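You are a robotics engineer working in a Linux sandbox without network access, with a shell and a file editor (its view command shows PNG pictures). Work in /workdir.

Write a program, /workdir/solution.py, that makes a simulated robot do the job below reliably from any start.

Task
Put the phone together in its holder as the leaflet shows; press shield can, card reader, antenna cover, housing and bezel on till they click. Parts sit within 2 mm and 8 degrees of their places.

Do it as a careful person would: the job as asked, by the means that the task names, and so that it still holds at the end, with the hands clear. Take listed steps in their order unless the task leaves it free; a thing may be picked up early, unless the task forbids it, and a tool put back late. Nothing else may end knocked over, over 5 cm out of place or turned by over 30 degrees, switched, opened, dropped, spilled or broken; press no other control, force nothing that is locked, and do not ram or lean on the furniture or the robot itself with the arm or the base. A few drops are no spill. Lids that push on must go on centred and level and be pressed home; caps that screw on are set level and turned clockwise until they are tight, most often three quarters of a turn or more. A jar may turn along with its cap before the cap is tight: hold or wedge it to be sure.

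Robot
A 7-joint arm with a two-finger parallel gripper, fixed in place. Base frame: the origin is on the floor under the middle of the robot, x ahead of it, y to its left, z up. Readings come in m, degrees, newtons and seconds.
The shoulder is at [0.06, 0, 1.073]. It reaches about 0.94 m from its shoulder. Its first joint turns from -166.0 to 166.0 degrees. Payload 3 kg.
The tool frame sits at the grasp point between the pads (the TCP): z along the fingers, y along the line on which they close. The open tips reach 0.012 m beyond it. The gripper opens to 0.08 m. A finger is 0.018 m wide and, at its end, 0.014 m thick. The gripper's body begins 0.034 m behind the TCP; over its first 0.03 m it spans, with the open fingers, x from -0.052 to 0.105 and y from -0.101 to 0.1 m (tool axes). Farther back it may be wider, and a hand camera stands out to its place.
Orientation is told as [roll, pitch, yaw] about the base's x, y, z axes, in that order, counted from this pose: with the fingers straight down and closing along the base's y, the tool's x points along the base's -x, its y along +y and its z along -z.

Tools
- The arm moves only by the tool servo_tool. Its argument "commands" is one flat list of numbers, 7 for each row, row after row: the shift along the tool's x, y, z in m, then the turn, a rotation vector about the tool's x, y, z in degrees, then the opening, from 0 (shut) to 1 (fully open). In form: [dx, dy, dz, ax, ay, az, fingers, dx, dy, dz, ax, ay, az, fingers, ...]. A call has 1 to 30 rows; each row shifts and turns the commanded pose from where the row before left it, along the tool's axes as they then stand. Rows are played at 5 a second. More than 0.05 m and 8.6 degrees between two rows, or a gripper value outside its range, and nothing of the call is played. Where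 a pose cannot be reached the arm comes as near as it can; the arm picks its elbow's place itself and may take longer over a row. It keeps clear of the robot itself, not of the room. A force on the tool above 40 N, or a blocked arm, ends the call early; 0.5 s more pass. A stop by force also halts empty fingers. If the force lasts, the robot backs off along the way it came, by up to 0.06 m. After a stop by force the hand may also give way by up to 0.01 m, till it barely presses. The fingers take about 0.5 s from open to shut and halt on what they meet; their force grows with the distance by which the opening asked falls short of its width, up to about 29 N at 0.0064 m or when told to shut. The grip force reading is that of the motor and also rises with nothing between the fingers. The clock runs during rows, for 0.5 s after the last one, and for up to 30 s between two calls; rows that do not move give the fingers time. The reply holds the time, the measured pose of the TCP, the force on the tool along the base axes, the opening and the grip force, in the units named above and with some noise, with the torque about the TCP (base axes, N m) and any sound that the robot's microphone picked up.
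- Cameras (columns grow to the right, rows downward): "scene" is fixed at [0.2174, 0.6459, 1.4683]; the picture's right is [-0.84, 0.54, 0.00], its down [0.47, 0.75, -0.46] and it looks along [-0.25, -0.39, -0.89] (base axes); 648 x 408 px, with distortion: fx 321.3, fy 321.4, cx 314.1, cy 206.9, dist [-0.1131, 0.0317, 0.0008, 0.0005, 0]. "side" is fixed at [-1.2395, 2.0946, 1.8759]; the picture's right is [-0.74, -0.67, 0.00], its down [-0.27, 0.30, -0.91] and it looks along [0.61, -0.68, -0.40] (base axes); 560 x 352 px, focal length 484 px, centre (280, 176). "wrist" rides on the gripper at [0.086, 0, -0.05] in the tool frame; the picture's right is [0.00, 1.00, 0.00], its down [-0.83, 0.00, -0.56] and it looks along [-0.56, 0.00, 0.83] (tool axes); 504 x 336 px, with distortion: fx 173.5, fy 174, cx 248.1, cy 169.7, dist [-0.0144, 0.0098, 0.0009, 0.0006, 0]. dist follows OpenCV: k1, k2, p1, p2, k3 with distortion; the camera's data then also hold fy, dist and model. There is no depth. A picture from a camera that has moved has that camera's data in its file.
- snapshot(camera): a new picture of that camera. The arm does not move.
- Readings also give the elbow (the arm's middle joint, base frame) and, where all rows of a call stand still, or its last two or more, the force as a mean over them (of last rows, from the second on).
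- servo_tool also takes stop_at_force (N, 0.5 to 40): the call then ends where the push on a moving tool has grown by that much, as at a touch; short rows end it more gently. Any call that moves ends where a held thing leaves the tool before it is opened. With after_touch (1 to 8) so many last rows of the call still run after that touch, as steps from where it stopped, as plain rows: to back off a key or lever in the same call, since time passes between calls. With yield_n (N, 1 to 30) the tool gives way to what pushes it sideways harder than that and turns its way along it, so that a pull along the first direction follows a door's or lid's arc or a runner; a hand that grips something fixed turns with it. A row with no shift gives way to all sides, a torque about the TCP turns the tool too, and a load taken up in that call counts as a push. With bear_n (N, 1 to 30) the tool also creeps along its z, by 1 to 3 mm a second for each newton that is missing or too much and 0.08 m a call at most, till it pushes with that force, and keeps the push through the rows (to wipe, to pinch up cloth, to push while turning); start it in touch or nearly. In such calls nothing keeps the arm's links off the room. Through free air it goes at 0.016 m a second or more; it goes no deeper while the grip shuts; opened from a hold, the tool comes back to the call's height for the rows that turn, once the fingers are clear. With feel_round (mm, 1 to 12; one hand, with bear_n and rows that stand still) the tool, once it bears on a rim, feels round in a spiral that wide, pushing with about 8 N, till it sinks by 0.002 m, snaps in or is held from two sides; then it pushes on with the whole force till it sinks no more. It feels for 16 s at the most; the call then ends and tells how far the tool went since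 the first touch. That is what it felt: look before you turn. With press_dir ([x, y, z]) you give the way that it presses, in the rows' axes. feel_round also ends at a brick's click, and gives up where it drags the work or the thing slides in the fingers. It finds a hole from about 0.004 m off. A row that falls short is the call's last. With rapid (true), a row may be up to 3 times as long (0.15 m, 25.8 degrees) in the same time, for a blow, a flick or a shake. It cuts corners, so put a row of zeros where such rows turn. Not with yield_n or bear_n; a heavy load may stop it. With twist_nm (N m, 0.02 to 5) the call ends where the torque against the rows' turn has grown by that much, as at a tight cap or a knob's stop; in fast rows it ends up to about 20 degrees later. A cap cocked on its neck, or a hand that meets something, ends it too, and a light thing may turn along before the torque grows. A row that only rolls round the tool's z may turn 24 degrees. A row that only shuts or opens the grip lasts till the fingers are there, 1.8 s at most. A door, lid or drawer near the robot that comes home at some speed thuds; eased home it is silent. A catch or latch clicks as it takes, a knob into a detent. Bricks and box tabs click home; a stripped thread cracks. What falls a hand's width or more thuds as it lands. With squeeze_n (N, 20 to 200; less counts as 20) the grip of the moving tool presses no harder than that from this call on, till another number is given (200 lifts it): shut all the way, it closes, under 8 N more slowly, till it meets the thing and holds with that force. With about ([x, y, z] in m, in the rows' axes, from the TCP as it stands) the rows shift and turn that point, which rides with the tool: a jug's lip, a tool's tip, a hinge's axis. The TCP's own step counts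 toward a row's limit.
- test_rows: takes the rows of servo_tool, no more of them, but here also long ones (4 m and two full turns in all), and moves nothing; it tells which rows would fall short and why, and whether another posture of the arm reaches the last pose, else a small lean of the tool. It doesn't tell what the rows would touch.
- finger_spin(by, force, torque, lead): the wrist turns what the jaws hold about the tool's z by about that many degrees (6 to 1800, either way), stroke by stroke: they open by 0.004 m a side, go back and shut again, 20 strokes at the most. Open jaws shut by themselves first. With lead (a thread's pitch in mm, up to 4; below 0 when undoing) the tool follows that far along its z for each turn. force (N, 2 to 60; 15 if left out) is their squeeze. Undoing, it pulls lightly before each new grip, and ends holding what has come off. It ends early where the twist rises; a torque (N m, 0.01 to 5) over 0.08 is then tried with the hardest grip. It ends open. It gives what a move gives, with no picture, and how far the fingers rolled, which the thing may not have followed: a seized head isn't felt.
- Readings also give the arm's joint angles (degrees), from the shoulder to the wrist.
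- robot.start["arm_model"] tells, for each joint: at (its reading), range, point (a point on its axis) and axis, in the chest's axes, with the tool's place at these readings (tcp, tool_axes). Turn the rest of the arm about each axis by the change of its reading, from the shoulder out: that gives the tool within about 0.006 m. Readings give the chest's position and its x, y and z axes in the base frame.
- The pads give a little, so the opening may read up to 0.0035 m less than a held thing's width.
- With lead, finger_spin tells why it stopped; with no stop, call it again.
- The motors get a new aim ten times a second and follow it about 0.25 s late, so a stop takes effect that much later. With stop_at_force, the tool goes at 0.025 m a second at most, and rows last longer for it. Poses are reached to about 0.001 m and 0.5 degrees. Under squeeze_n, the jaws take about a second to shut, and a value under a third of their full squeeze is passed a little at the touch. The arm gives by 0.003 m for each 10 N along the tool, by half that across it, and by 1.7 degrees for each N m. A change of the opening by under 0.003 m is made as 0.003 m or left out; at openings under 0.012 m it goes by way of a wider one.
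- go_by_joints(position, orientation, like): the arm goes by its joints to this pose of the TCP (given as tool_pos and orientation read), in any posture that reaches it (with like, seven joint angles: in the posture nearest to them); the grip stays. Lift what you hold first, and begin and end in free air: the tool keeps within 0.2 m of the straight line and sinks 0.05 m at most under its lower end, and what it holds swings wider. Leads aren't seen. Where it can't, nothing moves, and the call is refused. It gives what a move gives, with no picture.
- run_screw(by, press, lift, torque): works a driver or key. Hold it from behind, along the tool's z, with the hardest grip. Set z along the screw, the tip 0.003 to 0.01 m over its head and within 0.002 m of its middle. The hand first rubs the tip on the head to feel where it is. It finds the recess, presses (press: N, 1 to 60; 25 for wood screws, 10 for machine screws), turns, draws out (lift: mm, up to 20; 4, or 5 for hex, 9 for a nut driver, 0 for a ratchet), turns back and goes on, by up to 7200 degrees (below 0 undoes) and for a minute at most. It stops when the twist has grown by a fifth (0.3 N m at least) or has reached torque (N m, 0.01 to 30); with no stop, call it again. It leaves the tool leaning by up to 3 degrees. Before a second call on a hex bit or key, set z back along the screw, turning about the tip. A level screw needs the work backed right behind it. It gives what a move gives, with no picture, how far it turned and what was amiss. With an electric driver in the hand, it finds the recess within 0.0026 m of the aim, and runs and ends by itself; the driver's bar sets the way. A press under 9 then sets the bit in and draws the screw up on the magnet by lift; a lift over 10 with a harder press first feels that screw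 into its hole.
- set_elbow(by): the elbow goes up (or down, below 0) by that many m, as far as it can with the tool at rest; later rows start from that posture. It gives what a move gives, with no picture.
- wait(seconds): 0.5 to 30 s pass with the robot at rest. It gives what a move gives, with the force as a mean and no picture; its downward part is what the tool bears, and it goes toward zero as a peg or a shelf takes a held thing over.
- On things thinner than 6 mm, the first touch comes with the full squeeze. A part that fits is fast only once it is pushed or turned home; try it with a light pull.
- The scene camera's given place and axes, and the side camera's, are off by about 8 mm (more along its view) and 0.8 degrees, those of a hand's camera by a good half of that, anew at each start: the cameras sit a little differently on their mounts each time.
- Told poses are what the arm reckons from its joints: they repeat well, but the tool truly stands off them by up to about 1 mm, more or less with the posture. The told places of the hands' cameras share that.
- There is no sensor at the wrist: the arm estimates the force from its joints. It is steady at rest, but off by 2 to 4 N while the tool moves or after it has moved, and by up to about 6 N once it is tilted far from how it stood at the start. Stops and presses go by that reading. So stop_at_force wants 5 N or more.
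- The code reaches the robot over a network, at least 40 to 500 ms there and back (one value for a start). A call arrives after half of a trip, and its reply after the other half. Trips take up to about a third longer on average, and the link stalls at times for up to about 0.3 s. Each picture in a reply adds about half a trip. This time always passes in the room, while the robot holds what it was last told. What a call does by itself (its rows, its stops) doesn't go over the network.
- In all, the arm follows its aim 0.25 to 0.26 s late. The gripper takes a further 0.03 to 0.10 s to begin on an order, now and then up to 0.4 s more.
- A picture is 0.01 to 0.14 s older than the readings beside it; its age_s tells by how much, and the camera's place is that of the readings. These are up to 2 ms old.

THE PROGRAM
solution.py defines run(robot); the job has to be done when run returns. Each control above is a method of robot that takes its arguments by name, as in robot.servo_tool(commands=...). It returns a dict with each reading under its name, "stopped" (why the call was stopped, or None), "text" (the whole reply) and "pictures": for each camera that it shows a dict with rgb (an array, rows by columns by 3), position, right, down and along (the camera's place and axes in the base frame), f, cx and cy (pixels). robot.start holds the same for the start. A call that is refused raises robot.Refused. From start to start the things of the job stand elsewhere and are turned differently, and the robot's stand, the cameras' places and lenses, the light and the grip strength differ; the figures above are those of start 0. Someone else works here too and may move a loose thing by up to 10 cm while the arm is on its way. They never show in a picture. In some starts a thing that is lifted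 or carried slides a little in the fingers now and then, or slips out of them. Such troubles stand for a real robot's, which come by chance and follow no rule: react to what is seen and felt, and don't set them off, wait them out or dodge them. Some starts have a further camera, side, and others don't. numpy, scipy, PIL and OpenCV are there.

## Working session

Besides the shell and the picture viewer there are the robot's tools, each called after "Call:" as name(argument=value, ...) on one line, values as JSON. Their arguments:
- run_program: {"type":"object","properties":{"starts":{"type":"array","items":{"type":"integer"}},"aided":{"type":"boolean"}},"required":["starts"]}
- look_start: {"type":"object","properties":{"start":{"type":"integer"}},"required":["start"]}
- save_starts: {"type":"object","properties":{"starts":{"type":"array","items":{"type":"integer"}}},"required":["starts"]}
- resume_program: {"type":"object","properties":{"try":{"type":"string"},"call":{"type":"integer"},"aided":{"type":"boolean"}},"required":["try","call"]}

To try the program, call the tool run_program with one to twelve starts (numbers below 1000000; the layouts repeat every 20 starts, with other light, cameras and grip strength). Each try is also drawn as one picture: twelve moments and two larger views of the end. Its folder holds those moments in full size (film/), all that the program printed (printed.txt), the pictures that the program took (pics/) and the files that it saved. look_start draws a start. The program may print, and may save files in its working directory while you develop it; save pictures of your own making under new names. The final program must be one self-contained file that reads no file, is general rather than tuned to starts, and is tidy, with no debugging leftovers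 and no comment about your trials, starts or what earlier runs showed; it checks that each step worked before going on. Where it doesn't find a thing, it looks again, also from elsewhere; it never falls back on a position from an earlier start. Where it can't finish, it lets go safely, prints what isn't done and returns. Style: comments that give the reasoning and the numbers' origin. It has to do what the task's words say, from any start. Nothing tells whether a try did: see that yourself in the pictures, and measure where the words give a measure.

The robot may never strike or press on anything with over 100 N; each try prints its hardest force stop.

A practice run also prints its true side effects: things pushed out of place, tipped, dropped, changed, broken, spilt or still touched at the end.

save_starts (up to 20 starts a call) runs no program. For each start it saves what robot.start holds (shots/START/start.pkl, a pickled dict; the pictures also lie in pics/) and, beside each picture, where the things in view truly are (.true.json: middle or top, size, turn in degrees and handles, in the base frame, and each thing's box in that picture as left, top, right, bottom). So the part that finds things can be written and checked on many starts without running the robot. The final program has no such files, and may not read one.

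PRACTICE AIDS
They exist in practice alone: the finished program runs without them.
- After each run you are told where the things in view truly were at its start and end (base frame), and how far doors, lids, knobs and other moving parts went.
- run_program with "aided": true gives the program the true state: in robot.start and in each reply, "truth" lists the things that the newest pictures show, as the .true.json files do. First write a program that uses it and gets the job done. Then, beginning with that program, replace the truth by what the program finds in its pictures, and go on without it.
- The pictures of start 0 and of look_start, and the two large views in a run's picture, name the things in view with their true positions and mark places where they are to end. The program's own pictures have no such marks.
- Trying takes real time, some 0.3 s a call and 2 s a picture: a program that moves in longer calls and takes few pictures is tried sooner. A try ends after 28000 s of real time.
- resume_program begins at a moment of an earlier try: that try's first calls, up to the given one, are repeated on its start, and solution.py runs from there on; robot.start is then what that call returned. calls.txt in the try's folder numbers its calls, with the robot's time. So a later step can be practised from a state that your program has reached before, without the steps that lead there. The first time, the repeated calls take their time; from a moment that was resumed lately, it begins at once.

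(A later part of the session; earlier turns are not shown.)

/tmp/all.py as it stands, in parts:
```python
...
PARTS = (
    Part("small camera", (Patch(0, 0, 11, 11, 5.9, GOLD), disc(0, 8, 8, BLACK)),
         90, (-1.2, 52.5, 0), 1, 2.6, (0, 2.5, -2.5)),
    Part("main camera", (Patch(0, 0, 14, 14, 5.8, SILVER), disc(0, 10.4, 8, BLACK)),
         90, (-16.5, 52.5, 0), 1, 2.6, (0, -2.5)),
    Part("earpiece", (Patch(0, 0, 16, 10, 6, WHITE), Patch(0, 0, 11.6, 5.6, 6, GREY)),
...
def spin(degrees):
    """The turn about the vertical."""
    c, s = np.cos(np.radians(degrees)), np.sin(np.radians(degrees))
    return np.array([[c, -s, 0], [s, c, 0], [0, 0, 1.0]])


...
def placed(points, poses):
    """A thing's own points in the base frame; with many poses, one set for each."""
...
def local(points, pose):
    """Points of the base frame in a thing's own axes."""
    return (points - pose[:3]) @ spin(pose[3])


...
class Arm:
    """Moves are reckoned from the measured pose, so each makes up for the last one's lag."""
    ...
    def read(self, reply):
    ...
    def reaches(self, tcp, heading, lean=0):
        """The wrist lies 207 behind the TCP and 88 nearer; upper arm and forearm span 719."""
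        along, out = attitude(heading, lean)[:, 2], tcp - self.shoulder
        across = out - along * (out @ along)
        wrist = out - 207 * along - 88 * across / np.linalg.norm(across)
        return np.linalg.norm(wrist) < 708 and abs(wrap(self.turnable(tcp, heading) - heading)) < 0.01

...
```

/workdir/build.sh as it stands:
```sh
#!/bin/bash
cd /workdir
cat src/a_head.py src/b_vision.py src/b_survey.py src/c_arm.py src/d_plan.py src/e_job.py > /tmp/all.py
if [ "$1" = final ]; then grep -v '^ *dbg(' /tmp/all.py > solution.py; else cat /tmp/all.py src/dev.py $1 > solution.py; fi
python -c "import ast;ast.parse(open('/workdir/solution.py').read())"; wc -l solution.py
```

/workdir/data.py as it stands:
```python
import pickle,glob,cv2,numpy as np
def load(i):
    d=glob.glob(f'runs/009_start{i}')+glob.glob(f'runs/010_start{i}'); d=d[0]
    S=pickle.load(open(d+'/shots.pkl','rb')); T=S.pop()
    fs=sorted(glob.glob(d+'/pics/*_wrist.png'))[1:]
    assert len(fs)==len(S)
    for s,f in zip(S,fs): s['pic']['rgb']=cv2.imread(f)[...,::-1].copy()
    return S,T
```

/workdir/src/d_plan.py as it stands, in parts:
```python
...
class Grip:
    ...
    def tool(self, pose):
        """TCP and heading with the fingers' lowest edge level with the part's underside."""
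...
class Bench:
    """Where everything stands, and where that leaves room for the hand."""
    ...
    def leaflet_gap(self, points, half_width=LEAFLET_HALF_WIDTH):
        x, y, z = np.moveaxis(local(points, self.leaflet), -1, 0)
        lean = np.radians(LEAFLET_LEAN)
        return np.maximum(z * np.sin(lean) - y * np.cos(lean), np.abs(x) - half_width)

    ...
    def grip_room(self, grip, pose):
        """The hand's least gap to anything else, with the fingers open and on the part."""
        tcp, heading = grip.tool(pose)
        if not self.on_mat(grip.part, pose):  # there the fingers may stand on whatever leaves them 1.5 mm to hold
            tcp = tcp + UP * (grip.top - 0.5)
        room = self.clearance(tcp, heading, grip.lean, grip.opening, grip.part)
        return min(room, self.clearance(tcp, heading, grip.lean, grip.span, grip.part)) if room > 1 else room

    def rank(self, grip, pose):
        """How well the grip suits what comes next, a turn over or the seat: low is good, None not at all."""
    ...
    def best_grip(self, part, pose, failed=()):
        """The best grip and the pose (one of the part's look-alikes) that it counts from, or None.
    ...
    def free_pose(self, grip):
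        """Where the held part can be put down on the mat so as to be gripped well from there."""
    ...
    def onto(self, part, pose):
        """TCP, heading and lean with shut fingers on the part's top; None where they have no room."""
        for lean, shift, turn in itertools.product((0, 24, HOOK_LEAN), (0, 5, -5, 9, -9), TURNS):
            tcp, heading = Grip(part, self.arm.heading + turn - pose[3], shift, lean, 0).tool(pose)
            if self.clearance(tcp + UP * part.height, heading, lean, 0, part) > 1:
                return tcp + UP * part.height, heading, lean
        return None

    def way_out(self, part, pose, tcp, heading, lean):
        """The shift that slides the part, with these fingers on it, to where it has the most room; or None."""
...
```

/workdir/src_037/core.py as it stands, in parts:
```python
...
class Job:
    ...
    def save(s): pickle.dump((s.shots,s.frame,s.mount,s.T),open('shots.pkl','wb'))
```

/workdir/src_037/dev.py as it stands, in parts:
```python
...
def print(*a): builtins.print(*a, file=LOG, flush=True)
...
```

```bash
cd /workdir && sed -n 290,520p src/e_job.py; cat src/dev.py
```

```text
            raise Trouble("the fingers are empty")
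        if arm.width > grip.span + 3:
            self.failed.add(grip)
            arm.grip(grip.opening)
            raise Trouble("the fingers caught something beside it")
        self.held, self.lead = grip, arm.tcp[2] - (floor if on_mat else tcp[2])
        self.rejected[part] = 0
        self.start_afresh()

    def release(self):
        """Takes the touch's load off first, or the fingers would sink as they open and close on the pocket's ribs."""
        arm, touched = self.arm, self.arm.tcp[2]
        while arm.tcp[2] < touched + 0.3:
            arm.rise(1.5)
        dbg('rose', self, arm.tcp[2] - touched)
        arm.grip(min(80, arm.width + 4.5))
        if arm.width > arm.opening + 1:  # something keeps them apart, so they still hold it
            arm.grip(min(80, arm.width + 3))
        self.held, self.lead = None, 0
        self.lift()

    def put_aside(self):
        grip = self.held
        self.lift()
        pose = self.bench.free_pose(grip)
        tcp, heading = grip.tool(pose)
        self.travel(tcp, heading, grip.lean)
        self.arm.move(tcp + UP * (self.lead + 16))
        high = self.arm.touch(tcp[2] + self.lead, beyond=self.lead)
        dbg('aside', self, high)
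        self.release()
        self.bench.loose[grip.part.name] = grip.part, pose

    def turn_over(self):
        """Taken with the fingers leaning one way and put down with the other lean, a part turns by 56 degrees.

        That topples one that stood on its side. One that lay flat is also drawn over the
        mat's edge, where it swivels between the pads till it trails behind them.
        """
        arm, grip, length = self.arm, self.held, self.held.part.size[1]
        self.lead = length
        if length > grip.part.height:
            path, heading, lean = self.bench.hook_path(grip)
            self.travel(path[0], heading, lean)
            arm.move(path[0] + UP * 8)
            for tcp in path:
                arm.move(tcp, step=2)
        # The rear corner, which now comes down first, lies 13 mm behind the forward one.
        self.held = replace(grip, shift=-grip.shift - 13, lean=BACK_LEAN)
        dbg('turned', self)

    def insert(self):
        """Lowers the held part into its place, feeling round for it if need be; whether it went in."""
        arm, grip, part, width = self.arm, self.held, self.held.part, self.arm.width
        tcp, heading = grip.tool(self.bench.seat(part))
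        tcp[2] += self.lead + SPRING * part.clicks
        # Where the fingertips land first, on the ribs or on a later part, it has to drop the rest of the way.
        short = max(0, self.bench.under_fingers(tcp, heading, part, grip.span + 2, grip.span) + TIPS - tcp[2])
        tcp[2] += short
        self.travel(tcp, heading)
        dbg('hover', self, part)
        # The pads give by up to 1 mm; any other width means that the part is askew or has slid.
        if abs(arm.width - width) > 0.6 or not -1.8 < arm.width - grip.span < 0.5:
            return False
        arm.move(tcp + UP * 12, heading)
        for offset in SEARCH:
            arm.move(np.r_[tcp[:2] + spin(heading)[:2, :2] @ offset, max(arm.tcp[2] - 4, tcp[2] + 6)], step=2.5)
            high = arm.touch(tcp[2])
            dbg('put', self, offset, high, tcp)
            if SEATED < high < CHAMFER - short and not arm.snapped:
                # A firmer push makes the arm give sideways; the rest is done once the part is free.
                arm.rise(3)
                high = arm.touch(tcp[2], beyond=4, force=10)
                dbg('put', self, offset, high, tcp)
            if high < max(SEATED, CHAMFER - short) or arm.snapped:
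                return True
            if high > RIBS + 2:  # it has tilted in the fingers
                return False
            arm.rise(7)
        return False

    def bring(self, part):
        """One go at taking the part to its place; False where it only got into a better position."""
        bench = self.bench
        look, pose = self.locate(part)
        # It may have fallen in by itself; and one failed check is no reason yet to pull it out.
        if look == part and bench.in_place(part, pose) and self.rejected[part] < 2:
            del bench.loose[part.name]
            return True
        plan = bench.best_grip(look, pose, self.failed)
        # After two grips in vain, a slide is the better bet.
        if (plan is None or len(self.failed) > 1) and self.slide_clear(look, pose):
            return False
        if plan is None:
            del bench.loose[part.name]
            raise Trouble("the fingers have no room beside it")
        self.pick(*plan)
        suited = bench.rank(*plan) is not None
        if suited and not look.seat:
            self.turn_over()
        elif suited and self.insert():
            self.release()
            return True
        self.put_aside()
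        # The frame is light, and a tug at it can shake parts out of their pockets.
        if pose[2] > bench.mat[2] or (suited and look.seat):
            self.check(bench.uncovered())
        return False

    def slide_clear(self, part, pose):
        """Shut fingers on the part's top draw it into the open; whether there is a way for that."""
        bench = self.bench
        way = bench.onto(part, pose)
        shift = way and bench.way_out(part, pose, *way)
        if shift is None:
            return False
        self.failed.clear()
        self.probe(*way, doubt=part.height if part.tilt else 3)
        # 6 N are more than the force reading may be off, so the fingers follow a part that slides down an edge.
        self.arm.drag(np.linspace(0, shift, int(np.linalg.norm(shift) / 2)), bear_n=6)
        dbg('slid', self, shift)
        bench.loose[part.name] = part, pose + (*shift, 0)
        return True

    # ------------------------------------------------------------ checking and pressing
    def shows_in_place(self, part):
        """Whether the part shows upright in its place, from one of two sides."""
        seat, heading = self.bench.seat(part), self.arm.heading
        for turn in (0, 90):
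            pose, likeness = self.close_up(part, seat, heading + turn).judge(part, seat + (0, 0, SPRING * part.clicks, 0))
            dbg('seat', self, part, local(pose[:3], seat), pose[3] - seat[3], likeness)
            if likeness > LIKELY and self.bench.in_place(part, pose):
                return True
        return False

    def seated(self, part):
        """Whether the part looks and feels to be in its place; if so, the fingers are left on it.

        The pockets leave 0.5 mm of play, so a part at the right height is also in the right place.
        """
        way = self.bench.over_seat(part)
        if not self.shows_in_place(part):
            return False
        high = self.probe(*way)
        dbg('top', self, high)
        if SEATED < high < RIBS + 1.5:  # it sits on a rib, and a little rubbing finds the pocket
            self.arm.drag(SPIRAL)
            high = self.probe(*way)
            dbg('rubbed', self, high)
        return abs(high) < (CHAMFER if part.clicks else CHAMFER / 2)

    def reject(self, part):
        self.bench.loose[part.name] = part, self.bench.seat(part)
        self.rejected[part] += 1

    def check(self, parts):
        """Those of these fitted parts that have left their places are due again."""
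        for part in parts:
            if not self.seated(part):
                self.bench.fitted.remove(part)
                self.reject(part)

    def secure(self, part):
        """Checks the part just put in, and presses it home if it is one that clicks; whether all is well."""
        if self.seated(part):
            if not part.clicks:
                return True
            self.arm.press()
        if not self.arm.snapped:
            self.reject(part)
        return self.arm.snapped

    def let_go(self):
        """Frees the hand after trouble: what it still holds goes on the mat, unless it has clicked in."""
        arm, width = self.arm, np.inf
        if self.held:
            while arm.width < width - 0.5:  # fingers that have just lost the part are still on their way
                width = arm.width
                arm.grip(0)
            if arm.width < EMPTY:
                self.held, self.lead, self.spill = None, 0, arm.tcp
            elif arm.snapped:
                self.release()
            else:
                self.put_aside()
        self.lift()

    def missing(self):
        return [part for part in PARTS if not self.bench or part not in self.bench.fitted]

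    def assemble(self):
        """Always the first part that is not in. One that fell on its back may take six goes."""
        arm, bench, goes, current = self.arm, self.bench, Counter(), None
        while self.missing():
            part = self.missing()[0]
            goes[part] += 1
            if goes[part] > 36:
                raise Trouble(f"the {part.name} would not go in")
            try:
                self.let_go()
                if goes[part] > 2:
                    self.follow_holder()
                if part != current:
                    current, arm.snapped = part, False
                    self.start_afresh()
                    self.check([other for other in bench.uncovered() if bench.covers(part, other)])
                # What has clicked is home, and must not be pulled at again.
                elif arm.snapped or (self.bring(part) and (arm.snapped or self.secure(part))):
                    bench.fitted.append(part)
            except Trouble as trouble:
                print(f"{part.name}: {trouble}")
                dbg('trouble', self, part)
                goes[part] += 2

    def run(self):
        try:
            self.calibrate_camera(self.find_bench())
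            self.assemble()
        except Trouble as trouble:
            print(f"Stopped: {trouble}. Not fitted:", ", ".join(part.name for part in self.missing()))
        if self.bench:
            with suppress(Trouble):
                self.let_go()
                self.arm.rise(60, 20)


def run(robot):
    Job(robot).run()


# ================= development only =================
import pickle, time, traceback
np.set_printoptions(suppress=True, linewidth=200, precision=1)
import builtins
LOG = open('log.txt', 'w')
def print(*a): builtins.print(*a, file=LOG, flush=True)
TRUTH, SHOTS, STATE = {}, [], {'clock': 0, 'calls': 0}
class Spy:
    def __init__(s, robot):
        s.r = robot; s.start = robot.start; s.Refused = robot.Refused; s.note(robot.start)
    def note(s, r):
        for t in r.get('truth') or []: TRUTH[t['name']] = t
        STATE['clock'] = r.get('clock', STATE['clock']); STATE['calls'] += 1; s.last = r if 'wrist_force' in r else s.last
        if 'heard' in r['text'] and 'snap' not in r['text']: print('   HEARD', [l for l in r['text'].split('\n') if 'heard' in l])
        if 'out of reach' in r['text'] or (r.get('stopped') and 'as was asked' not in r['stopped']): print('   STOP', [l for l in r['text'].split('\n') if 'reach' in l or 'stopped' in l], r['joint angles'], r['orientation'])
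        return r
    def servo_tool(s, **k):
        if STATE['clock'] > STATE.get('cap', 4000): raise RuntimeError('dev time cap')
        return s.note(STATE.get('chaos', lambda f, k: f(**k))(s.r.servo_tool, k))
    def snapshot(s, **k): return s.note(s.r.snapshot(**k))
_view = Arm.view
def view(self, mount):
    v = _view(self, mount)
    SHOTS.append(dict(pic={k: x for k, x in v.picture.items() if k != 'rgb'}, tcp=v.tcp, axes=v.tool_axes, mount=mount, truth=dict(TRUTH), width=self.width, call=STATE['calls'] - 1))
    return v
Arm.view = view
def tp(name):
    t = TRUTH.get(name)
    return None if t is None else np.r_[np.array(t['centre'][:2]) * 1000, t['foot_top_z'][0] * 1000, t['yaw']]
def terr(name, pose, period=360):
    t = tp(name)
    if t is None: return ''
    return '%s %.0f t%d' % (local(t[:3], pose), wrap(t[3] - pose[3], period), TRUTH[name]['tilt'])
def sight(J, p, q, like):
    n = p.name; t = tp(n); true = '' if t is None else ' true at %s t%d' % (np.round(local(t[:3], J.bench.mat)), TRUTH[n]['tilt'])
    return '%s %s%s %s like %.2f at %s' % (n, 'up' if p.seat else 'over', '/%d' % p.tilt if p.tilt else '', np.round(p.size), like, np.round(local(q[:3], J.bench.mat))) + true
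def dbg(kind, *a):
    if kind == 'found':
        STATE.setdefault('like', {})[a[0].name] = a[2]; return
    if kind == 'marks':
        STATE['marks'] = a[1]; return
    if kind == 'touch':
        if a[1] < 99 and abs(a[0] - a[1]) >= .4: print('   TOUCH again', round(a[1], 1), round(a[0], 1))
        return
    J = a[0]; out = None
    if kind == 'cal':
        l = TRUTH.get('phone leaflet'); e = ''
        if l:
            lt = np.r_[(np.array(l['centre']) * 1000 - spin(l['yaw'])[:, 1] * 96.5)[:2], 740, l['yaw']]; e = (local(J.bench.leaflet[:3], lt)[:2], round(J.bench.leaflet[3] - lt[3], 1))
        out = (a[1], J.mount, J.bench.frame, terr('phone frame', J.bench.frame), J.off_plate, 'leaf', round(a[2], 2), e); STATE['job'] = J
    elif kind == 'survey':
        STATE['missing'] = [p.name for p in PARTS if p.name not in J.bench.loose and p not in J.bench.fitted]
        out = ['missing', STATE['missing'], 'low', [(n, round(float(STATE['like'][n]), 2)) for n in J.bench.loose if STATE['like'][n] < .8]]
        out += [(p.name, terr(p.name, q, p.period)) for p, q in J.bench.loose.values() if tp(p.name) is not None and np.hypot(*(tp(p.name) - q)[:2]) > 3]
    elif kind in ('inspect', 'try'):
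        if kind == 'inspect' and a[1].seat and J.bench.on_mat(a[1],a[2]) and a[3] > SURE: return
        out = [sight(J, *a[1:])]
    elif kind == 'follow': out = (np.round(a[1] @ np.eye(4), 1)[[0, 1, 3]], terr('phone frame', J.bench.frame))
    elif kind == 'turned': out = ('w %.1f' % J.arm.width,)
    elif kind == 'pick':
        g = a[1]; out = (g.part.name.upper(), 'like %.2f' % STATE['like'][g.part.name], 't%g s%g l%g g%g' % (g.turn, g.shift, g.lean, g.gap), J.bench.rank(g, a[2]), terr(g.part.name, a[2], g.part.period), 'floor %.1f' % a[3], (J.arm.tcp - a[4])[:2])
    elif kind == 'grip': out = ('w %.1f lead %.1f' % a[1:3], a[3][:2])
    elif kind == 'hover': out = ('w %.1f' % J.arm.width,)
    elif kind == 'put': out = (a[1], 'high %.1f' % a[2], ((J.arm.tcp - a[3]) @ spin(J.bench.frame[3]))[:2])
    elif kind == 'seat': out = (a[2][:2], '%.1f like %.2f' % a[3:5], 'm%.1f' % STATE['marks'], terr(a[1].name, J.bench.seat(a[1]), a[1].period))
    elif kind in ('aside', 'top', 'rubbed', 'feel', 'slid', 'rose'): out = np.round(a[1:], 1)
    elif kind == 'trouble': out = ('w %.1f' % J.arm.width, local(J.arm.tcp, J.bench.mat))
    else: out = a
    print('%4d %3d p%d %s' % (STATE['clock'], STATE['calls'] - 1, len(SHOTS), kind), *out)
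_run = run
def run(robot):
    t0 = time.time()
    spy = Spy(robot)
    try: _run(spy)
    except Exception: print(traceback.format_exc()[-900:])
    J = STATE.get('job')
    if J:
        spy.snapshot(camera='scene')
        print('FINAL', len(J.bench.fitted), [(p.name, terr(p.name, J.bench.seat(p), p.period)) for p in J.bench.fitted if tp(p.name) is not None and (np.abs(local(tp(p.name)[:3], J.bench.seat(p))).max() > 1.9 or TRUTH[p.name]['tilt'] or abs(wrap(tp(p.name)[3] - J.bench.frame[3], p.period)) > 4)])
    pickle.dump((SHOTS, J and J.bench.frame, J and J.bench.leaflet), open('shots.pkl', 'wb'))
    builtins.print('END', round(time.time() - t0), 's real', STATE['clock'], 's sim', STATE['calls'], 'calls')
```

```bash
cd /workdir && cat t8.py; cat base.py | head -40; ls runs | tail -5; ls runs/037* | head; grep -h " cal " runs/037*/*/log.txt | sed 's/.*leaf/leaf/' | head -14; grep -h " cal " runs/037*/*/log.txt | cut -c1-40; awk 'length>120' src/[a-e]_*.py | wc -l
```

```text
import time,pickle,sys
exec(''.join(open(f'src/{f}.py').read() for f in('a_head','b_vision','b_survey','c_arm','d_plan')))
from data import load
np.set_printoptions(suppress=True,linewidth=200,precision=1)
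class R: pass
for n in range(20):
    S,T=load(n); r=R(); r.start=pickle.load(open(f'shots/{n}/start.pkl','rb')); a=Arm(r)
    P=lambda t,z=747:np.array([t['centre'][0]*1000,t['centre'][1]*1000,z,t['yaw']])
    B=Bench(a,P(T['phone frame'])); l=T['phone leaflet']; B.leaflet=np.r_[(np.array(l['centre'])*1000-spin(l['yaw'])[:,1]*96.5)[:2],740,l['yaw']]
    B.loose={p.name:(p,P(T[p.name])) for p in PARTS}; out=[]; t0=time.time()
    for p in PARTS:
        g=B.best_grip(*B.loose[p.name])
        if g is None: out.append(p.name+' NONE')
        else:
            room=B.grip_room(*g); d=B.rank(*g) is not None; a.tcp,a.heading=g[0].tool(g[1])
            if room<2.5:
                s=f"{p.name[:7]} {'D' if d else 'A'} t{wrap(g[0].turn,90):g} s{g[0].shift:g} l{g[0].lean} g{g[0].gap} r{room:.1f}"
                if not d:
                    q=B.free_pose(g[0]); g2=B.best_grip(p,q); s+=f' >{B.grip_room(g[0],q):.0f},{B.rank(*g2)}'
                out.append(s)
        del B.loose[p.name]; B.fitted.append(p)
    print(n,round(B.mat[3]+90-a.bearing(B.mat)),round(time.time()-t0,1),' | '.join(out))
import numpy as np, cv2, pickle, time
from scipy.spatial.transform import Rotation as Rot
DOWN = np.diag([-1.0, 1.0, -1.0])
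def Rrpy(rpy): return Rot.from_euler('xyz', rpy, degrees=True).as_matrix() @ DOWN
def rpy_of(R): return Rot.from_matrix(R @ DOWN).as_euler('xyz', degrees=True)
class Arm:
    def __init__(s, robot):
        s.r = robot; s.take(robot.start); s.g = 1.0; s.shots=[]
    def take(s, rep):
        s.rep = rep; s.p = np.array(rep['tool_pos']); s.R = Rrpy(rep['orientation']); return rep
    def go(s, p, R, g=None, step=0.04, turn=8, hold=1, **kw):
        if g is not None: s.g = g
        p = np.array(p, float)
        rv = Rot.from_matrix(s.R.T @ R).as_rotvec()
        n = int(max(1, np.ceil(np.linalg.norm(p - s.p) / step), np.ceil(np.degrees(np.linalg.norm(rv)) / turn)))
        rows = []; Rc = s.R.copy(); d=(p-s.p)/n
        for i in range(n):
            rows.append(list(Rc.T @ d) + list(np.degrees(rv) / n) + [s.g])
            Rc = Rc @ Rot.from_rotvec(rv / n).as_matrix()
        rows += [[0]*6+[s.g]]*hold
        for i in range(0, len(rows), 30):
            s.take(s.r.servo_tool(commands=[float(x) for r in rows[i:i+30] for x in r], **kw))
        return s.rep
    def snap(s, tag):
        rep = s.r.snapshot(camera='wrist')
        s.shots.append(dict(tag=tag, pic=rep['pictures']['wrist'], p=s.p.copy(), R=s.R.copy(), truth=rep.get('truth'), rep={k:v for k,v in s.rep.items() if k not in('pictures','truth')}))
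        return rep
    def save(s, name='shots.pkl'):
        pickle.dump(s.shots, open(name,'wb'))
038_start348
038_start351
038_start353
038_start357
038_start358
runs/037_start307:
calls.txt
film
film.png
log.txt
pics
printed.txt
shots.pkl
solution.py

19grep: runs/037*/*/log.txt: No such file or directory
grep: runs/037*/*/log.txt: No such file or directory
```

```bash
cd /workdir && grep -h " cal " runs/03[78]*/log.txt | awk '{print $5, $0}' | sed 's/ .*leaf/ leaf/' ; awk 'length>120 {print FILENAME": "FNR": "length}' src/[a-e]_*.py; cat data.py; python - <<'E'
import pickle,numpy as np
from data import load
np.set_printoptions(suppress=True,linewidth=200,precision=0)
for n in range(20):
    S,T=load(n); f=T['phone frame']; l=T['phone leaflet']; st=pickle.load(open(f'shots/{n}/start.pkl','rb'))
    print(n,np.array(f['centre'])*1000,f['yaw'],np.array(l['centre'])*1000,l['yaw'],np.array(st['tool_pos'])*1000,st['orientation'],st['chest position'],[k for k in T if 'mat' in k])
E
```

```text
24 leaf 0.64 (array([ 1.1, -1.4]), np.float64(0.7))
24 leaf 0.94 (array([1.6, 3.7]), np.float64(2.0))
23 leaf 0.85 (array([6.2, 4.2]), np.float64(1.1))
24 leaf 0.97 (array([3., 2.]), np.float64(1.7))
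23 leaf 0.95 (array([0.8, 0.5]), np.float64(1.5))
22 leaf 0.83 (array([1.7, 3.2]), np.float64(2.0))
24 leaf 0.82 (array([ 1.1, -0.4]), np.float64(0.8))
20 leaf 0.83 (array([5.9, 3.3]), np.float64(-0.9))
24 leaf 0.86 (array([0.3, 1.4]), np.float64(1.6))
24 leaf 0.99 (array([1.6, 0.6]), np.float64(-0.3))
20 leaf 0.82 (array([2.5, 0.7]), np.float64(1.4))
23 leaf 0.84 (array([-1.6,  4. ]), np.float64(-0.7))
26 leaf 0.75 (array([ 1. , -2.2]), np.float64(0.9))
24 leaf 0.82 (array([2.2, 0.3]), np.float64(-0.4))
28 leaf 0.87 (array([ 1.7, -2.6]), np.float64(1.2))
24 leaf 0.81 (array([2.9, 3.7]), np.float64(0.4))
22 leaf 0.97 (array([0.5, 0.7]), np.float64(1.4))
24 leaf 0.9 (array([ 2. , -0.4]), np.float64(1.7))
24 leaf 0.86 (array([2.6, 1.8]), np.float64(0.8))
24 leaf 0.95 (array([ 2.2, -0.7]), np.float64(1.7))
20 leaf 0.63 (array([5.1, 6.8]), np.float64(1.2))
24 leaf 0.93 (array([1.9, 2. ]), np.float64(2.5))
24 leaf 0.6 (array([2.4, 0.5]), np.float64(1.6))
24 leaf 0.9 (array([0.1, 3.5]), np.float64(-0.7))
src/b_survey.py: 179: 121
src/b_survey.py: 180: 128
src/b_vision.py: 148: 123
src/c_arm.py: 20: 121
src/c_arm.py: 72: 122
src/c_arm.py: 94: 122
src/d_plan.py: 4: 121
src/d_plan.py: 83: 122
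src/d_plan.py: 216: 121
src/d_plan.py: 231: 126
src/d_plan.py: 232: 122
src/d_plan.py: 253: 123
src/d_plan.py: 280: 123
src/e_job.py: 101: 125
src/e_job.py: 146: 124
src/e_job.py: 173: 132
src/e_job.py: 186: 124
src/e_job.py: 248: 123
src/e_job.py: 419: 122
import pickle,glob,cv2,numpy as np
def load(i):
    d=glob.glob(f'runs/009_start{i}')+glob.glob(f'runs/010_start{i}'); d=d[0]
    S=pickle.load(open(d+'/shots.pkl','rb')); T=S.pop()
    fs=sorted(glob.glob(d+'/pics/*_wrist.png'))[1:]
    assert len(fs)==len(S)
    for s,f in zip(S,fs): s['pic']['rgb']=cv2.imread(f)[...,::-1].copy()
    return S,T
0 [322. 506. 774.] -45.0 [456. 746. 873.] -38.0 [ -66.  452. 1098.] [-0.1, -0.1, 0.1] [-0.0001, 0.0, 1.0731] []
1 [251. 576. 774.] -45.0 [539. 719. 873.] -34.0 [ 382.  121. 1097.] [0.0, 0.0, 0.0] [-0.0, 0.0, 1.0729] []
2 [535. 180. 774.] -90.0 [811. 120. 873.] -91.0 [ 480.   36. 1019.] [0.1, 0.0, -0.2] [-0.0001, 0.0001, 1.073] []
3 [535.  80. 774.] -90.0 [818. -45. 873.] -80.0 [ 487.  195. 1016.] [0.0, 0.0, 0.0] [-0.0001, -0.0002, 1.0731] []
4 [463. 506. 774.] -45.0 [692. 722. 873.] -47.0 [ 358.  162. 1027.] [0.0, 0.0, 0.0] [0.0001, -0.0001, 1.0732] []
5 [357. 612. 774.] -45.0 [465. 876. 873.] -50.0 [ 374.  416. 1022.] [0.0, 0.0, 0.0] [-0.0001, -0.0, 1.073] []
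6 [322. 647. 774.] -45.0 [541. 843. 873.] -36.0 [ 440.  203. 1081.] [0.0, 0.0, 0.0] [0.0001, -0.0001, 1.073] []
7 [428. 612. 774.] -45.0 [664. 782. 873.] -33.0 [  84.  404. 1007.] [0.1, 0.0, 0.0] [0.0001, -0.0, 1.0732] []
8 [463. 506. 774.] -45.0 [658. 727. 873.] -34.0 [ 276.  385. 1014.] [0.0, 0.0, 0.0] [0.0001, 0.0002, 1.073] []
9 [286. 612. 774.] -45.0 [502. 759. 873.] -48.0 [ 372.  125. 1094.] [0.0, 0.0, 0.0] [-0.0, -0.0, 1.0729] []
10 [322. 435. 774.] -45.0 [500. 642. 873.] -53.0 [ 480.   67. 1000.] [0.0, 0.2, 0.0] [0.0001, 0.0, 1.073] []
11 [499. 541. 774.] -45.0 [774. 674. 873.] -37.0 [ 391.  121. 1040.] [0.0, 0.0, 0.0] [-0.0, 0.0003, 1.0728] []
12 [251. 506. 774.] -45.0 [443. 758. 873.] -34.0 [ 200.  492. 1070.] [0.0, 0.0, 0.0] [-0.0002, -0.0002, 1.073] []
13 [569. 470. 774.] -45.0 [764. 723. 873.] -43.0 [ 248.  472. 1027.] [0.0, 0.0, 0.0] [0.0, 0.0001, 1.073] []
14 [322. 576. 774.] -45.0 [426. 823. 873.] -48.0 [ -87.  426. 1043.] [0.0, 0.1, 0.1] [0.0, -0.0002, 1.073] []
15 [251. 506. 774.] -45.0 [483. 710. 873.] -53.0 [ 376.  167. 1071.] [0.0, 0.0, 0.0] [0.0002, 0.0001, 1.0732] []
16 [392. 435. 774.] -45.0 [639. 585. 873.] -42.0 [ 393.  332. 1036.] [0.0, 0.0, 0.0] [-0.0001, 0.0002, 1.073] []
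17 [357. 470. 774.] -45.0 [628. 603. 873.] -33.0 [ 100.  501. 1009.] [0.0, 0.0, 0.0] [0.0, -0.0, 1.073] []
18 [322. 576. 774.] -45.0 [578. 736. 873.] -54.0 [ 396.  108. 1088.] [0.0, -0.1, 0.0] [-0.0, -0.0001, 1.073] []
19 [322. 435. 774.] -45.0 [531. 625. 873.] -48.0 [ 420.  305. 1055.] [0.0, 0.0, 0.0] [-0.0003, -0.0001, 1.0731] []
```

```bash
cd /workdir && cat > t28.py <<'E'
import time,pickle,sys
def dbg(*a): pass
exec(''.join(open(f'src/{f}.py').read() for f in('a_head','b_vision','b_survey','c_arm','d_plan')))
from data import load
np.set_printoptions(suppress=True,linewidth=200,precision=1)
class R: pass
L=[]
P=lambda t,z=747:np.array([t['centre'][0]*1000,t['centre'][1]*1000,z,t['yaw']])
for n in range(20):
    S,T=load(n); f=P(T['phone frame']); l=T['phone leaflet']
    leaf=np.r_[(np.array(l['centre'])*1000-spin(l['yaw'])[:,1]*96.5)[:2],740,l['yaw']]
    rel=lambda q:np.r_[local(q[:3],f),q[3]-f[3]]
    L.append((f,rel(leaf),{p.name:rel(P(T[p.name])) for p in PARTS},pickle.load(open(f'shots/{n}/start.pkl','rb'))))
pickle.dump([(a,b,c,{k:v for k,v in d.items() if k!='pictures'}) for a,b,c,d in L],open('lay20.pkl','wb'))
for f,leaf,parts,_ in L:
    print(f,leaf,'x',np.array([min(q[0] for q in parts.values()),max(q[0] for q in parts.values())]),'y',np.array([min(q[1] for q in parts.values()),max(q[1] for q in parts.values())]), np.round([q[3] for q in parts.values()]))
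E
OMP_NUM_THREADS=1 timeout 500 python t28.py
```

```text
[322. 506. 747. -45.] [-63.2 168.7  -7.    7. ] x [-184.6  182.4] y [-114.6  106.8] [210. 128.  30. 181. 203.   9. -12. 113. -69. -76.   0.   0. 129.]
[251. 576. 747. -45.] [120.9 210.   -7.   11. ] x [-185.3  179.6] y [-106.8  116. ] [151. -80. 137. 126.  -9.  75.   0. 185.  29.  93.  36.   0. -46.]
[535. 180. 747. -90.] [ 58.3 179.5  -7.   -1. ] x [-183.  147.] y [-117.  118.] [198. 149.  -8. 115. -49. -87. -63.  70. -89. -82.  98. 184. -79.]
[535.  80. 747. -90.] [141.8 188.   -7.   10. ] x [-185.  193.] y [-103.  119.] [-51. 217.   0. 178.  32. 104.   0.  36. 160. 133.   0.   0. 167.]
[463. 506. 747. -45.] [  5.8 218.2  -7.   -2. ] x [-184.6  171.8] y [-108.9  112.4] [ 153.    2.   -6.  -90.  -96.  -33. -105.   79.  -27.  -15.  179.    0.  -58.]
[357. 612. 747. -45.] [-118.7  166.9   -7.    -5. ] x [-184.6  207.2] y [-111.   108.9] [  84.  -83.   72. -106.  135.   72. -111.  -99.  -76.  177.    0.    0.  104.]
[322. 647. 747. -45.] [ 31.4 198.1  -7.    9. ] x [-183.8  198.7] y [-107.5  116.7] [187. 164. -84. -82. -23. 107. -47.  66.   0. -19.   0.  31. 175.]
[428. 612. 747. -45.] [ 66.7 192.7  -7.   12. ] x [-184.6  205.1] y [-118.8  111.7] [ -71.   38.   92.   32.  -80. -110.  196.    0.  -69.   22.  194.    0.  103.]
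[463. 506. 747. -45.] [  0.  199.4  -7.   11. ] x [-184.6  210.7] y [-116.   110.3] [ -39.  167.   95.  -92.   73.  221.  220.    0.  -21.   12.    0.    0. -115.]
[286. 612. 747. -45.] [ 43.7 160.3  -7.   -3. ] x [-178.9  198.7] y [-116.7  122.3] [ 106.  131. -120.   11.  -90.  119.   33.  -27. -123.  198.  -74.   -2.   57.]
[322. 435. 747. -45.] [-33.9 176.7  -7.   -8. ] x [-185.3  197.3] y [-87.7 110.3] [-100.  206.  -97.  187.  108.  224.  -33.    0.   36.  -73.    0.    0.  101.]
[499. 541. 747. -45.] [113.8 192.9  -7.    8. ] x [-185.3  193.7] y [-116.   108.2] [-17. -66. -58. 173. -94.  92. 148. 143.  58. 134. 177.   0. -69.]
[251. 506. 747. -45.] [-24.  219.2  -7.   11. ] x [-184.6  202.9] y [-116.7  118.8] [-60. -90. -59. -82.  45.  88.  45. 132. 179.  71.  79.   0. 135.]
[569. 470. 747. -45.] [-37.6 220.3  -7.    2. ] x [-185.3  191.6] y [-106.8  107.5] [ -13.  192.  -38.  -24.  -16.   85.    0.  141.  216. -103.    0.    0.    0.]
[322. 576. 747. -45.] [-106.2  151.8   -7.    -3. ] x [-185.3  207.9] y [-115.3  118.8] [102.  63. 105. 190. -70.  41. -32. -24. 178. -67.   0.   0. 124.]
[251. 506. 747. -45.] [  6.4 212.7  -7.   -8. ] x [-185.3  175.4] y [-117.4  113.8] [  93.   11.  163.   -6.  153.  193. -123.   -6.   92.  198.    0.    0.   -8.]
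[392. 435. 747. -45.] [ 73.6 184.4  -7.    3. ] x [-185.3  210. ] y [-111.  111.] [-42. -84.   4. 102. -44.  56.   0.   0. -90.  78.   0.   0. 181.]
[357. 470. 747. -45.] [117.6 191.3  -7.   12. ] x [-185.3  179.6] y [-118.8  118.1] [-109.  123.  124.  -86.  -90.  224. -105.  169.   70.   73.    0.    0.    0.]
[322. 576. 747. -45.] [ 52.8 198.8  -7.   -9. ] x [-171.8  195.9] y [-106.1  104.7] [-95. -16. -13.  77. 153.  61. -67.  76. 141. 169.   0.   1. -89.]
[322. 435. 747. -45.] [  8.4 185.8  -7.   -3. ] x [-201.5  171.1] y [-113.8  104.7] [-123.   12.   58.  -72.  -28.  138.   47.  211.  116.  -92.   21.    0. -119.]
```

```bash
cd /workdir && cat > t29.py <<'E'
import time,pickle,sys
def dbg(*a): pass
exec(''.join(open(f'src/{f}.py').read() for f in('a_head','b_vision','b_survey','c_arm','d_plan')))
np.set_printoptions(suppress=True,linewidth=200,precision=1)
class R: pass
L=pickle.load(open('lay20.pkl','rb')); rng=np.random.default_rng(int(sys.argv[1])); t0=time.time(); n=0; bad=0
while time.time()-t0<float(sys.argv[2]):
    i,j,k=rng.integers(20,size=3); n+=1
    f=L[i][0]; r=R(); r.start=L[i][3]; a=Arm(r); B=Bench(a,f.copy())
    ab=lambda q:np.r_[placed(q[:3],f),q[3]+f[3]]
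    B.leaflet=ab(L[j][1])
    B.loose={p.name:(p,ab(L[j][2][p.name]+(0,0,0,rng.uniform(0,360)*(p.radius<15)))) for p in PARTS}; out=[]
    for p in PARTS:
        g=B.best_grip(*B.loose[p.name]); q=B.loose[p.name][1]
        if g is None:
            way=B.onto(p,q); sh=way and B.way_out(p,q,*way)
            out.append(f'{p.name} NONE at {local(q[:3],f)[:2]} d{np.hypot(*(q[:2]-a.shoulder[:2])):.0f} leaf {B.leaflet_gap(q[:3]):.0f} slide {sh}')
        else:
            d=B.rank(*g) is not None; a.tcp,a.heading=g[0].tool(g[1])
            if not d:
                q=B.free_pose(g[0]); g2=B.best_grip(p,q)
                if g2 is None or B.rank(*g2) is None or B.grip_room(g[0],q)<2: out.append(f'{p.name} no regrip')
        del B.loose[p.name]; B.fitted.append(p)
    if out: bad+=1; print(i,j,f[:2],' | '.join(out),flush=True)
print(n,bad)
E
(OMP_NUM_THREADS=1 timeout 500 python t29.py 1 300 > /tmp/a1.txt 2>&1 &) ; OMP_NUM_THREADS=1 timeout 500 python t29.py 2 300 > /tmp/a2.txt 2>&1; sleep 15; cat /tmp/a1.txt /tmp/a2.txt | cut -c1-330
```

```text
6 19 [322. 647.] main camera NONE at [-201.5   92.6] d875 leaf 94 slide [11.6 -3.1  0. ]
7 17 [428. 612.] charging port NONE at [ 19.1 116.7] d824 leaf 49 slide None | camera bezel NONE at [-27.6 118.1] d835 leaf 40 slide None
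6 9 [322. 647.] earpiece NONE at [ -6.4 122.3] d814 leaf 39 slide None
6 17 [322. 647.] camera bezel NONE at [-27.6 118.1] d818 leaf 40 slide None
7 5 [428. 612.] card reader NONE at [21.9 98.3] d805 leaf 52 slide None
11 10 [499. 541.] haptic motor NONE at [ 48.1 110.3] d803 leaf 51 slide None
7 14 [428. 612.] small camera NONE at [ 45.3 106.1] d809 leaf 36 slide [  9.3 -34.8   0. ] | charging port NONE at [-20.5 101.1] d817 leaf 44 slide None
11 3 [499. 541.] earpiece NONE at [ -3. 119.] d815 leaf 41 slide None
13 5 [569. 470.] card reader NONE at [21.9 98.3] d792 leaf 52 slide None
5 17 [357. 612.] camera bezel NONE at [-27.6 118.1] d801 leaf 40 slide None
79 10
6 3 [322. 647.] earpiece NONE at [ -3. 119.] d810 leaf 41 slide None
6 17 [322. 647.] camera bezel NONE at [-27.6 118.1] d818 leaf 40 slide None
7 14 [428. 612.] small camera NONE at [ 45.3 106.1] d809 leaf 36 slide [ 12.4 -46.4   0. ] | charging port NONE at [-20.5 101.1] d817 leaf 44 slide None
7 12 [428. 612.] camera bezel NONE at [ 26.9 118.8] d825 leaf 98 slide None
7 14 [428. 612.] small camera NONE at [ 45.3 106.1] d809 leaf 36 slide [ 12.4 -46.4   0. ] | charging port NONE at [-20.5 101.1] d817 leaf 44 slide None
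6 17 [322. 647.] camera bezel NONE at [-27.6 118.1] d818 leaf 40 slide None
7 4 [428. 612.] loudspeaker NONE at [ 26.2 112.4] d819 leaf 95 slide None
7 14 [428. 612.] small camera NONE at [ 45.3 106.1] d809 leaf 36 slide [ 12.4 -46.4   0. ] | charging port NONE at [-20.5 101.1] d817 leaf 44 slide None
66 8
```

```bash
cd /workdir && cat > t30.py <<'E'
import time,pickle,sys
def dbg(*a): pass
exec(''.join(open(f'src/{f}.py').read() for f in('a_head','b_vision','b_survey','c_arm','d_plan')))
np.set_printoptions(suppress=True,linewidth=200,precision=1)
class R: pass
L=pickle.load(open('lay20.pkl','rb'))
for i,(f,leaf,parts,st) in enumerate(L):
    r=R(); r.start=st; a=Arm(r); B=Bench(a,f.copy()); ab=lambda q:np.r_[placed(q[:3],f),q[3]+f[3]]; B.leaflet=ab(leaf)
    d=sorted([(round(np.hypot(*(ab(q)[:2]-a.shoulder[:2]))),n[:7],round(float(B.leaflet_gap(ab(q)[:3]))),tuple(np.round(q[:2]).astype(int).tolist())) for n,q in parts.items()])[::-1]
    print(i,round(np.hypot(*(f[:2]-a.shoulder[:2]))),d[:3], 'behind holder', [(n[:7],tuple(np.round(q[:2]).astype(int).tolist())) for n,q in parts.items() if abs(q[0])<60 and q[1]>80])
print(a.shoulder)
for d in range(760,860,5): print(d,a.reaches(np.r_[a.shoulder[:2]+(d,0),760],0),a.reaches(np.r_[a.shoulder[:2]+(d,0),810],0),a.reaches(np.r_[a.shoulder[:2]+(d,0),760],180,24),a.reaches(np.r_[a.shoulder[:2]+(d,0),760],0,24),a.reaches(np.r_[a.shoulder[:2]+(d,0),760],0,-20))
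E
OMP_NUM_THREADS=1 timeout 500 python t30.py
```

```text
0 570 [(696, 'small c', 56, (-77, 107)), (661, 'pouch b', 94, (-100, 59)), (654, 'chargin', 76, (40, 98))] behind holder [('chargin', (40, 98))]
1 607 [(715, 'pouch b', 88, (-98, 69)), (710, 'back ho', 133, (-185, 0)), (683, 'chargin', 79, (92, 116))] behind holder []
2 508 [(656, 'main bo', 98, (-177, 75)), (627, 'small c', 65, (-43, 111)), (605, 'shield ', 71, (0, 103))] behind holder [('small c', (-43, 111)), ('shield ', (0, 103))]
3 482 [(613, 'haptic ', 59, (-117, 105)), (600, 'earpiec', 41, (-3, 119)), (590, 'main ca', 70, (145, 111))] behind holder [('earpiec', (-3, 119))]
4 647 [(765, 'small c', 100, (-64, 110)), (757, 'loudspe', 95, (26, 112)), (752, 'camera ', 96, (69, 110))] behind holder [('loudspe', (26, 112))]
5 680 [(773, 'pouch b', 96, (-100, 59)), (768, 'card re', 52, (22, 98)), (760, 'back ho', 154, (-185, -1))] behind holder [('card re', (22, 98))]
6 698 [(866, 'small c', 58, (-166, 104)), (852, 'main ca', 58, (-128, 110)), (796, 'pouch b', 105, (-101, 60))] behind holder []
7 714 [(805, 'chargin', 93, (177, 112)), (793, 'loudspe', 95, (135, 100)), (784, 'pouch b', 102, (-100, 42))] behind holder [('haptic ', (59, 81))]
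8 647 [(755, 'haptic ', 101, (127, 110)), (723, 'pouch b', 107, (-100, 59)), (691, 'back ho', 144, (-185, -1))] behind holder []
9 652 [(798, 'pouch b', 81, (-155, 81)), (768, 'earpiec', 39, (-6, 122)), (764, 'card re', 75, (-81, 85))] behind holder [('main ca', (40, 115)), ('earpiec', (-6, 122))]
10 508 [(641, 'chargin', 71, (-101, 108)), (608, 'haptic ', 51, (48, 110)), (604, 'main ca', 45, (99, 110))] behind holder [('haptic ', (48, 110))]
11 696 [(804, 'small c', 80, (136, 108)), (800, 'card re', 70, (55, 107)), (785, 'haptic ', 102, (165, 86))] behind holder [('card re', (55, 107))]
12 541 [(678, 'card re', 85, (-78, 114)), (643, 'camera ', 98, (27, 119)), (639, 'back ho', 165, (-185, -1))] behind holder [('camera ', (27, 119))]
13 693 [(801, 'small c', 101, (-78, 107)), (771, 'loudspe', 145, (120, 64)), (756, 'pouch b', 142, (-101, 60))] behind holder []
14 633 [(735, 'chargin', 44, (-21, 101)), (728, 'pouch b', 83, (-101, 60)), (721, 'small c', 36, (45, 106))] behind holder [('small c', (45, 106)), ('chargin', (-21, 101))]
15 541 [(660, 'card re', 95, (-40, 113)), (640, 'pouch b', 149, (-100, 59)), (639, 'back ho', 211, (-185, -1))] behind holder [('haptic ', (25, 100)), ('card re', (-40, 113))]
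16 547 [(695, 'main ca', 62, (-185, 103)), (680, 'card re', 59, (-117, 111)), (627, 'pouch b', 104, (-101, 60))] behind holder []
17 556 [(677, 'camera ', 40, (-28, 118)), (667, 'chargin', 49, (19, 117)), (644, 'shield ', 84, (136, 101))] behind holder [('chargin', (19, 117)), ('camera ', (-28, 118))]
18 633 [(784, 'small c', 122, (-156, 95)), (742, 'earpiec', 101, (-42, 100)), (728, 'pouch b', 144, (-101, 60))] behind holder [('earpiec', (-42, 100)), ('chargin', (11, 105))]
19 508 [(669, 'main ca', 94, (-202, 93)), (609, 'pouch b', 107, (-103, 73)), (603, 'shield ', 73, (41, 105))] behind holder [('shield ', (41, 105))]
[  59.7   -0.1 1073.1]
760 True True True False True
765 True True True False True
770 True True True False True
775 True True True False True
780 True True True False True
785 True True True False True
790 False True True False True
795 False False True False True
800 False False True False True
805 False False True False True
810 False False True False True
815 False False True False True
820 False False True False True
825 False False True False True
830 False False True False True
835 False False True False True
840 False False True False True
845 False False True False True
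850 False False True False False
855 False False False False False
```

```bash
cd /workdir && python - <<'E'
from data import load
S,T=load(6)
for k,v in T.items(): print(k,{a:b for a,b in v.items() if a in('centre','size','yaw','foot_top_z')})
E
ls runs/037_start307/film | head -20; ls runs | grep -E "start(6|106|206|306|226|346)$"; cat mkexp.py; cat ex6.py | head -60
```

```text
main camera {'centre': [0.309, 0.815, 0.751], 'size': [0.014, 0.014, 0.008], 'yaw': 119.0, 'foot_top_z': [0.747, 0.755]}
small camera {'centre': [0.278, 0.838, 0.751], 'size': [0.011, 0.011, 0.008], 'yaw': 142.0, 'foot_top_z': [0.747, 0.755]}
earpiece {'centre': [0.449, 0.554, 0.75], 'size': [0.016, 0.01, 0.006], 'yaw': -129.0, 'foot_top_z': [0.747, 0.753]}
loudspeaker {'centre': [0.41, 0.506, 0.75], 'size': [0.02, 0.018, 0.006], 'yaw': -68.0, 'foot_top_z': [0.747, 0.752]}
charging port {'centre': [0.349, 0.548, 0.749], 'size': [0.012, 0.018, 0.005], 'yaw': -127.0, 'foot_top_z': [0.747, 0.752]}
haptic motor {'centre': [0.491, 0.535, 0.75], 'size': [0.009, 0.018, 0.006], 'yaw': 62.0, 'foot_top_z': [0.747, 0.752]}
main board {'centre': [0.249, 0.686, 0.75], 'size': [0.05, 0.022, 0.006], 'yaw': 21.0, 'foot_top_z': [0.747, 0.753]}
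pouch battery {'centre': [0.293, 0.761, 0.751], 'size': [0.048, 0.052, 0.008], 'yaw': -45.0, 'foot_top_z': [0.747, 0.754]}
shield can {'centre': [0.288, 0.529, 0.749], 'size': [0.027, 0.019, 0.004], 'yaw': -45.0, 'foot_top_z': [0.747, 0.751]}
card reader {'centre': [0.376, 0.453, 0.749], 'size': [0.016, 0.017, 0.004], 'yaw': -64.0, 'foot_top_z': [0.747, 0.751]}
antenna cover {'centre': [0.206, 0.636, 0.749], 'size': [0.048, 0.018, 0.004], 'yaw': -92.0, 'foot_top_z': [0.747, 0.751]}
back housing {'centre': [0.128, 0.713, 0.754], 'size': [0.06, 0.13, 0.014], 'yaw': -14.0, 'foot_top_z': [0.747, 0.761]}
camera bezel {'centre': [0.521, 0.613, 0.75], 'size': [0.035, 0.02, 0.006], 'yaw': 130.0, 'foot_top_z': [0.747, 0.753]}
phone frame {'centre': [0.322, 0.647, 0.774], 'size': [0.06, 0.13, 0.018], 'yaw': -45.0, 'foot_top_z': [0.765, 0.782]}
work tray {'centre': [0.322, 0.647, 0.756], 'size': [0.46, 0.24, 0.032], 'yaw': -45.0, 'foot_top_z': [0.74, 0.772]}
phone leaflet {'centre': [0.541, 0.843, 0.873], 'size': [0.42, 0.193, 0.265], 'yaw': -36.0, 'foot_top_z': [0.74, 1.005]}
00_0s.png
01_69s.png
02_96s.png
03_172s.png
04_222s.png
05_306s.png
06_383s.png
07_523s.png
08_650s.png
09_888s.png
10_1038s.png
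11_1111s.png
009_start6
017_start6
018_start6
019_start6
024_start106
026_start206
033_start306
038_start346
"""mkexp.py RUN body.py : builds solution.py that restores the calibration of RUN and runs body(J)"""
import sys,pickle,glob,subprocess
d=glob.glob(f'runs/{sys.argv[1]}*')[0]; S,fr,leaf=pickle.load(open(d+'/shots.pkl','rb'))[:3]
st=pickle.load(open('shots/%d/start.pkl'%(int(d.split('start')[1])%20),'rb'))
open('/tmp/exp.py','w').write(open(sys.argv[2]).read()+f'''
P={{p.name.split()[-1] if p.name.split()[-1]!='camera' else p.name.split()[0]:p for p in PARTS}}
def tr(J,*names):
    out=[]
    for n in names:
        p=P[n]; out.append(n+' '+terr(p.name,J.bench.seat(p),p.period))
    return ' | '.join(out)
def _run(robot):
    robot.start=dict(robot.start,arm_model={{'point':{st['arm_model']['point']}}})
    J=Job(robot); STATE['job']=J; J.mount=np.array({S[-1]['mount'].tolist()}); J.bench=Bench(J.arm,np.array({fr.tolist()})); J.bench.leaflet=np.array({leaf.tolist()})
    J.arm.opening=0 if robot.start['finger_force']>10 else J.arm.width
    body(J)
''')
subprocess.run(['./build.sh','/tmp/exp.py'])
def run(robot):
    import json
    A = Arm(robot)
    T={t['name']:t for t in robot.start['truth']}
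    def snap(tag):
        for t in A.snap(tag)['truth']: T[t['name']]=t
        del A.shots[-1]['pic']['rgb']
    c=np.mean([t['centre'] for n,t in T.items() if n!='phone leaflet'],0)
    az=np.degrees(np.arctan2(c[1],c[0]))
    if 'phone frame' not in T:
        A.go([c[0]*.9,c[1]*.9,1.0],Rrpy([0,0,az]),hold=1); snap('first')
    f=T['phone frame']; c=np.array(f['centre']); a=np.radians(f['yaw']); ex=np.array([np.cos(a),np.sin(a),0]); ey=np.array([-np.sin(a),np.cos(a),0])
    y0=f['yaw']+90; cur=[0]
    def view(x,y,h,dy,tag,back=0.086):
        R=Rrpy([0,0,y0+dy]); p=c+ex*x+ey*y-R[:,0]*back; p[2]=0.747+h-0.05
        if abs(dy-cur[0])>170: A.go((A.p+p)/2,Rrpy([0,0,y0+(dy+cur[0])/2]),hold=0)
        cur[0]=dy
        A.go(p,R,hold=2); snap(tag)
    view(0,-0.12,0.28,0,'over')
    view(0,0,0.17,0,'cal',0)
    view(0,-0.01,0.115,0,'cal')
    view(0,0,0.115,-90,'cal',0)
    view(0,-0.01,0.115,-90,'cal')
    for x in(-0.24,-0.12,0,0.12): view(x,-0.07,0.14,-90,'survey')
    view(0,0,0.115,0,'cal',0)
    view(0,0,0.115,90,'cal',0)
    view(0,-0.01,0.115,90,'cal')
    for x in(0.24,0.12,0,-0.12): view(x,0.06,0.14,90,'survey')
    view(0,0,0.115,170,'cal',0)
    view(0,-0.01,0.115,170,'cal')
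    view(0,0,0.115,90,'cal',0.04)
    T0=dict(T)
    for n,t in sorted(T0.items(),key=lambda kv:(np.array(kv[1]['centre'])-c)@ex):
        if n in('work tray','phone leaflet','phone frame'): continue
        q=np.array(T[n]['centre'])-c
        view(q@ex,min(q@ey,0.05),0.112,0 if q@ey<0 else 90,'close '+n)
    A.go([A.p[0],A.p[1],0.95],A.R)
    A.shots.append(T0)
    A.save()
```

```bash
cd /workdir && python - <<'E'
from PIL import Image
import glob
fs=sorted(glob.glob('runs/037_start307/film/*.png'))
print([ (f.split('/')[-1],Image.open(f).size) for f in fs])
ims=[Image.open(fs[i]).convert('RGB') for i in (2,4,7,9)]
w,h=ims[0].size
o=Image.new('RGB',(2*w,2*h))
for k,im in enumerate(ims): o.paste(im.resize((w,h)),((k%2)*w,(k//2)*h))
o.save('v/a.png'); print(o.size)
E
```

```text
[('00_0s.png', (640, 400)), ('01_69s.png', (640, 400)), ('02_96s.png', (640, 400)), ('03_172s.png', (640, 400)), ('04_222s.png', (640, 400)), ('05_306s.png', (640, 400)), ('06_383s.png', (640, 400)), ('07_523s.png', (640, 400)), ('08_650s.png', (640, 400)), ('09_888s.png', (640, 400)), ('10_1038s.png', (640, 400)), ('11_1111s.png', (640, 400))]
(1280, 800)
```

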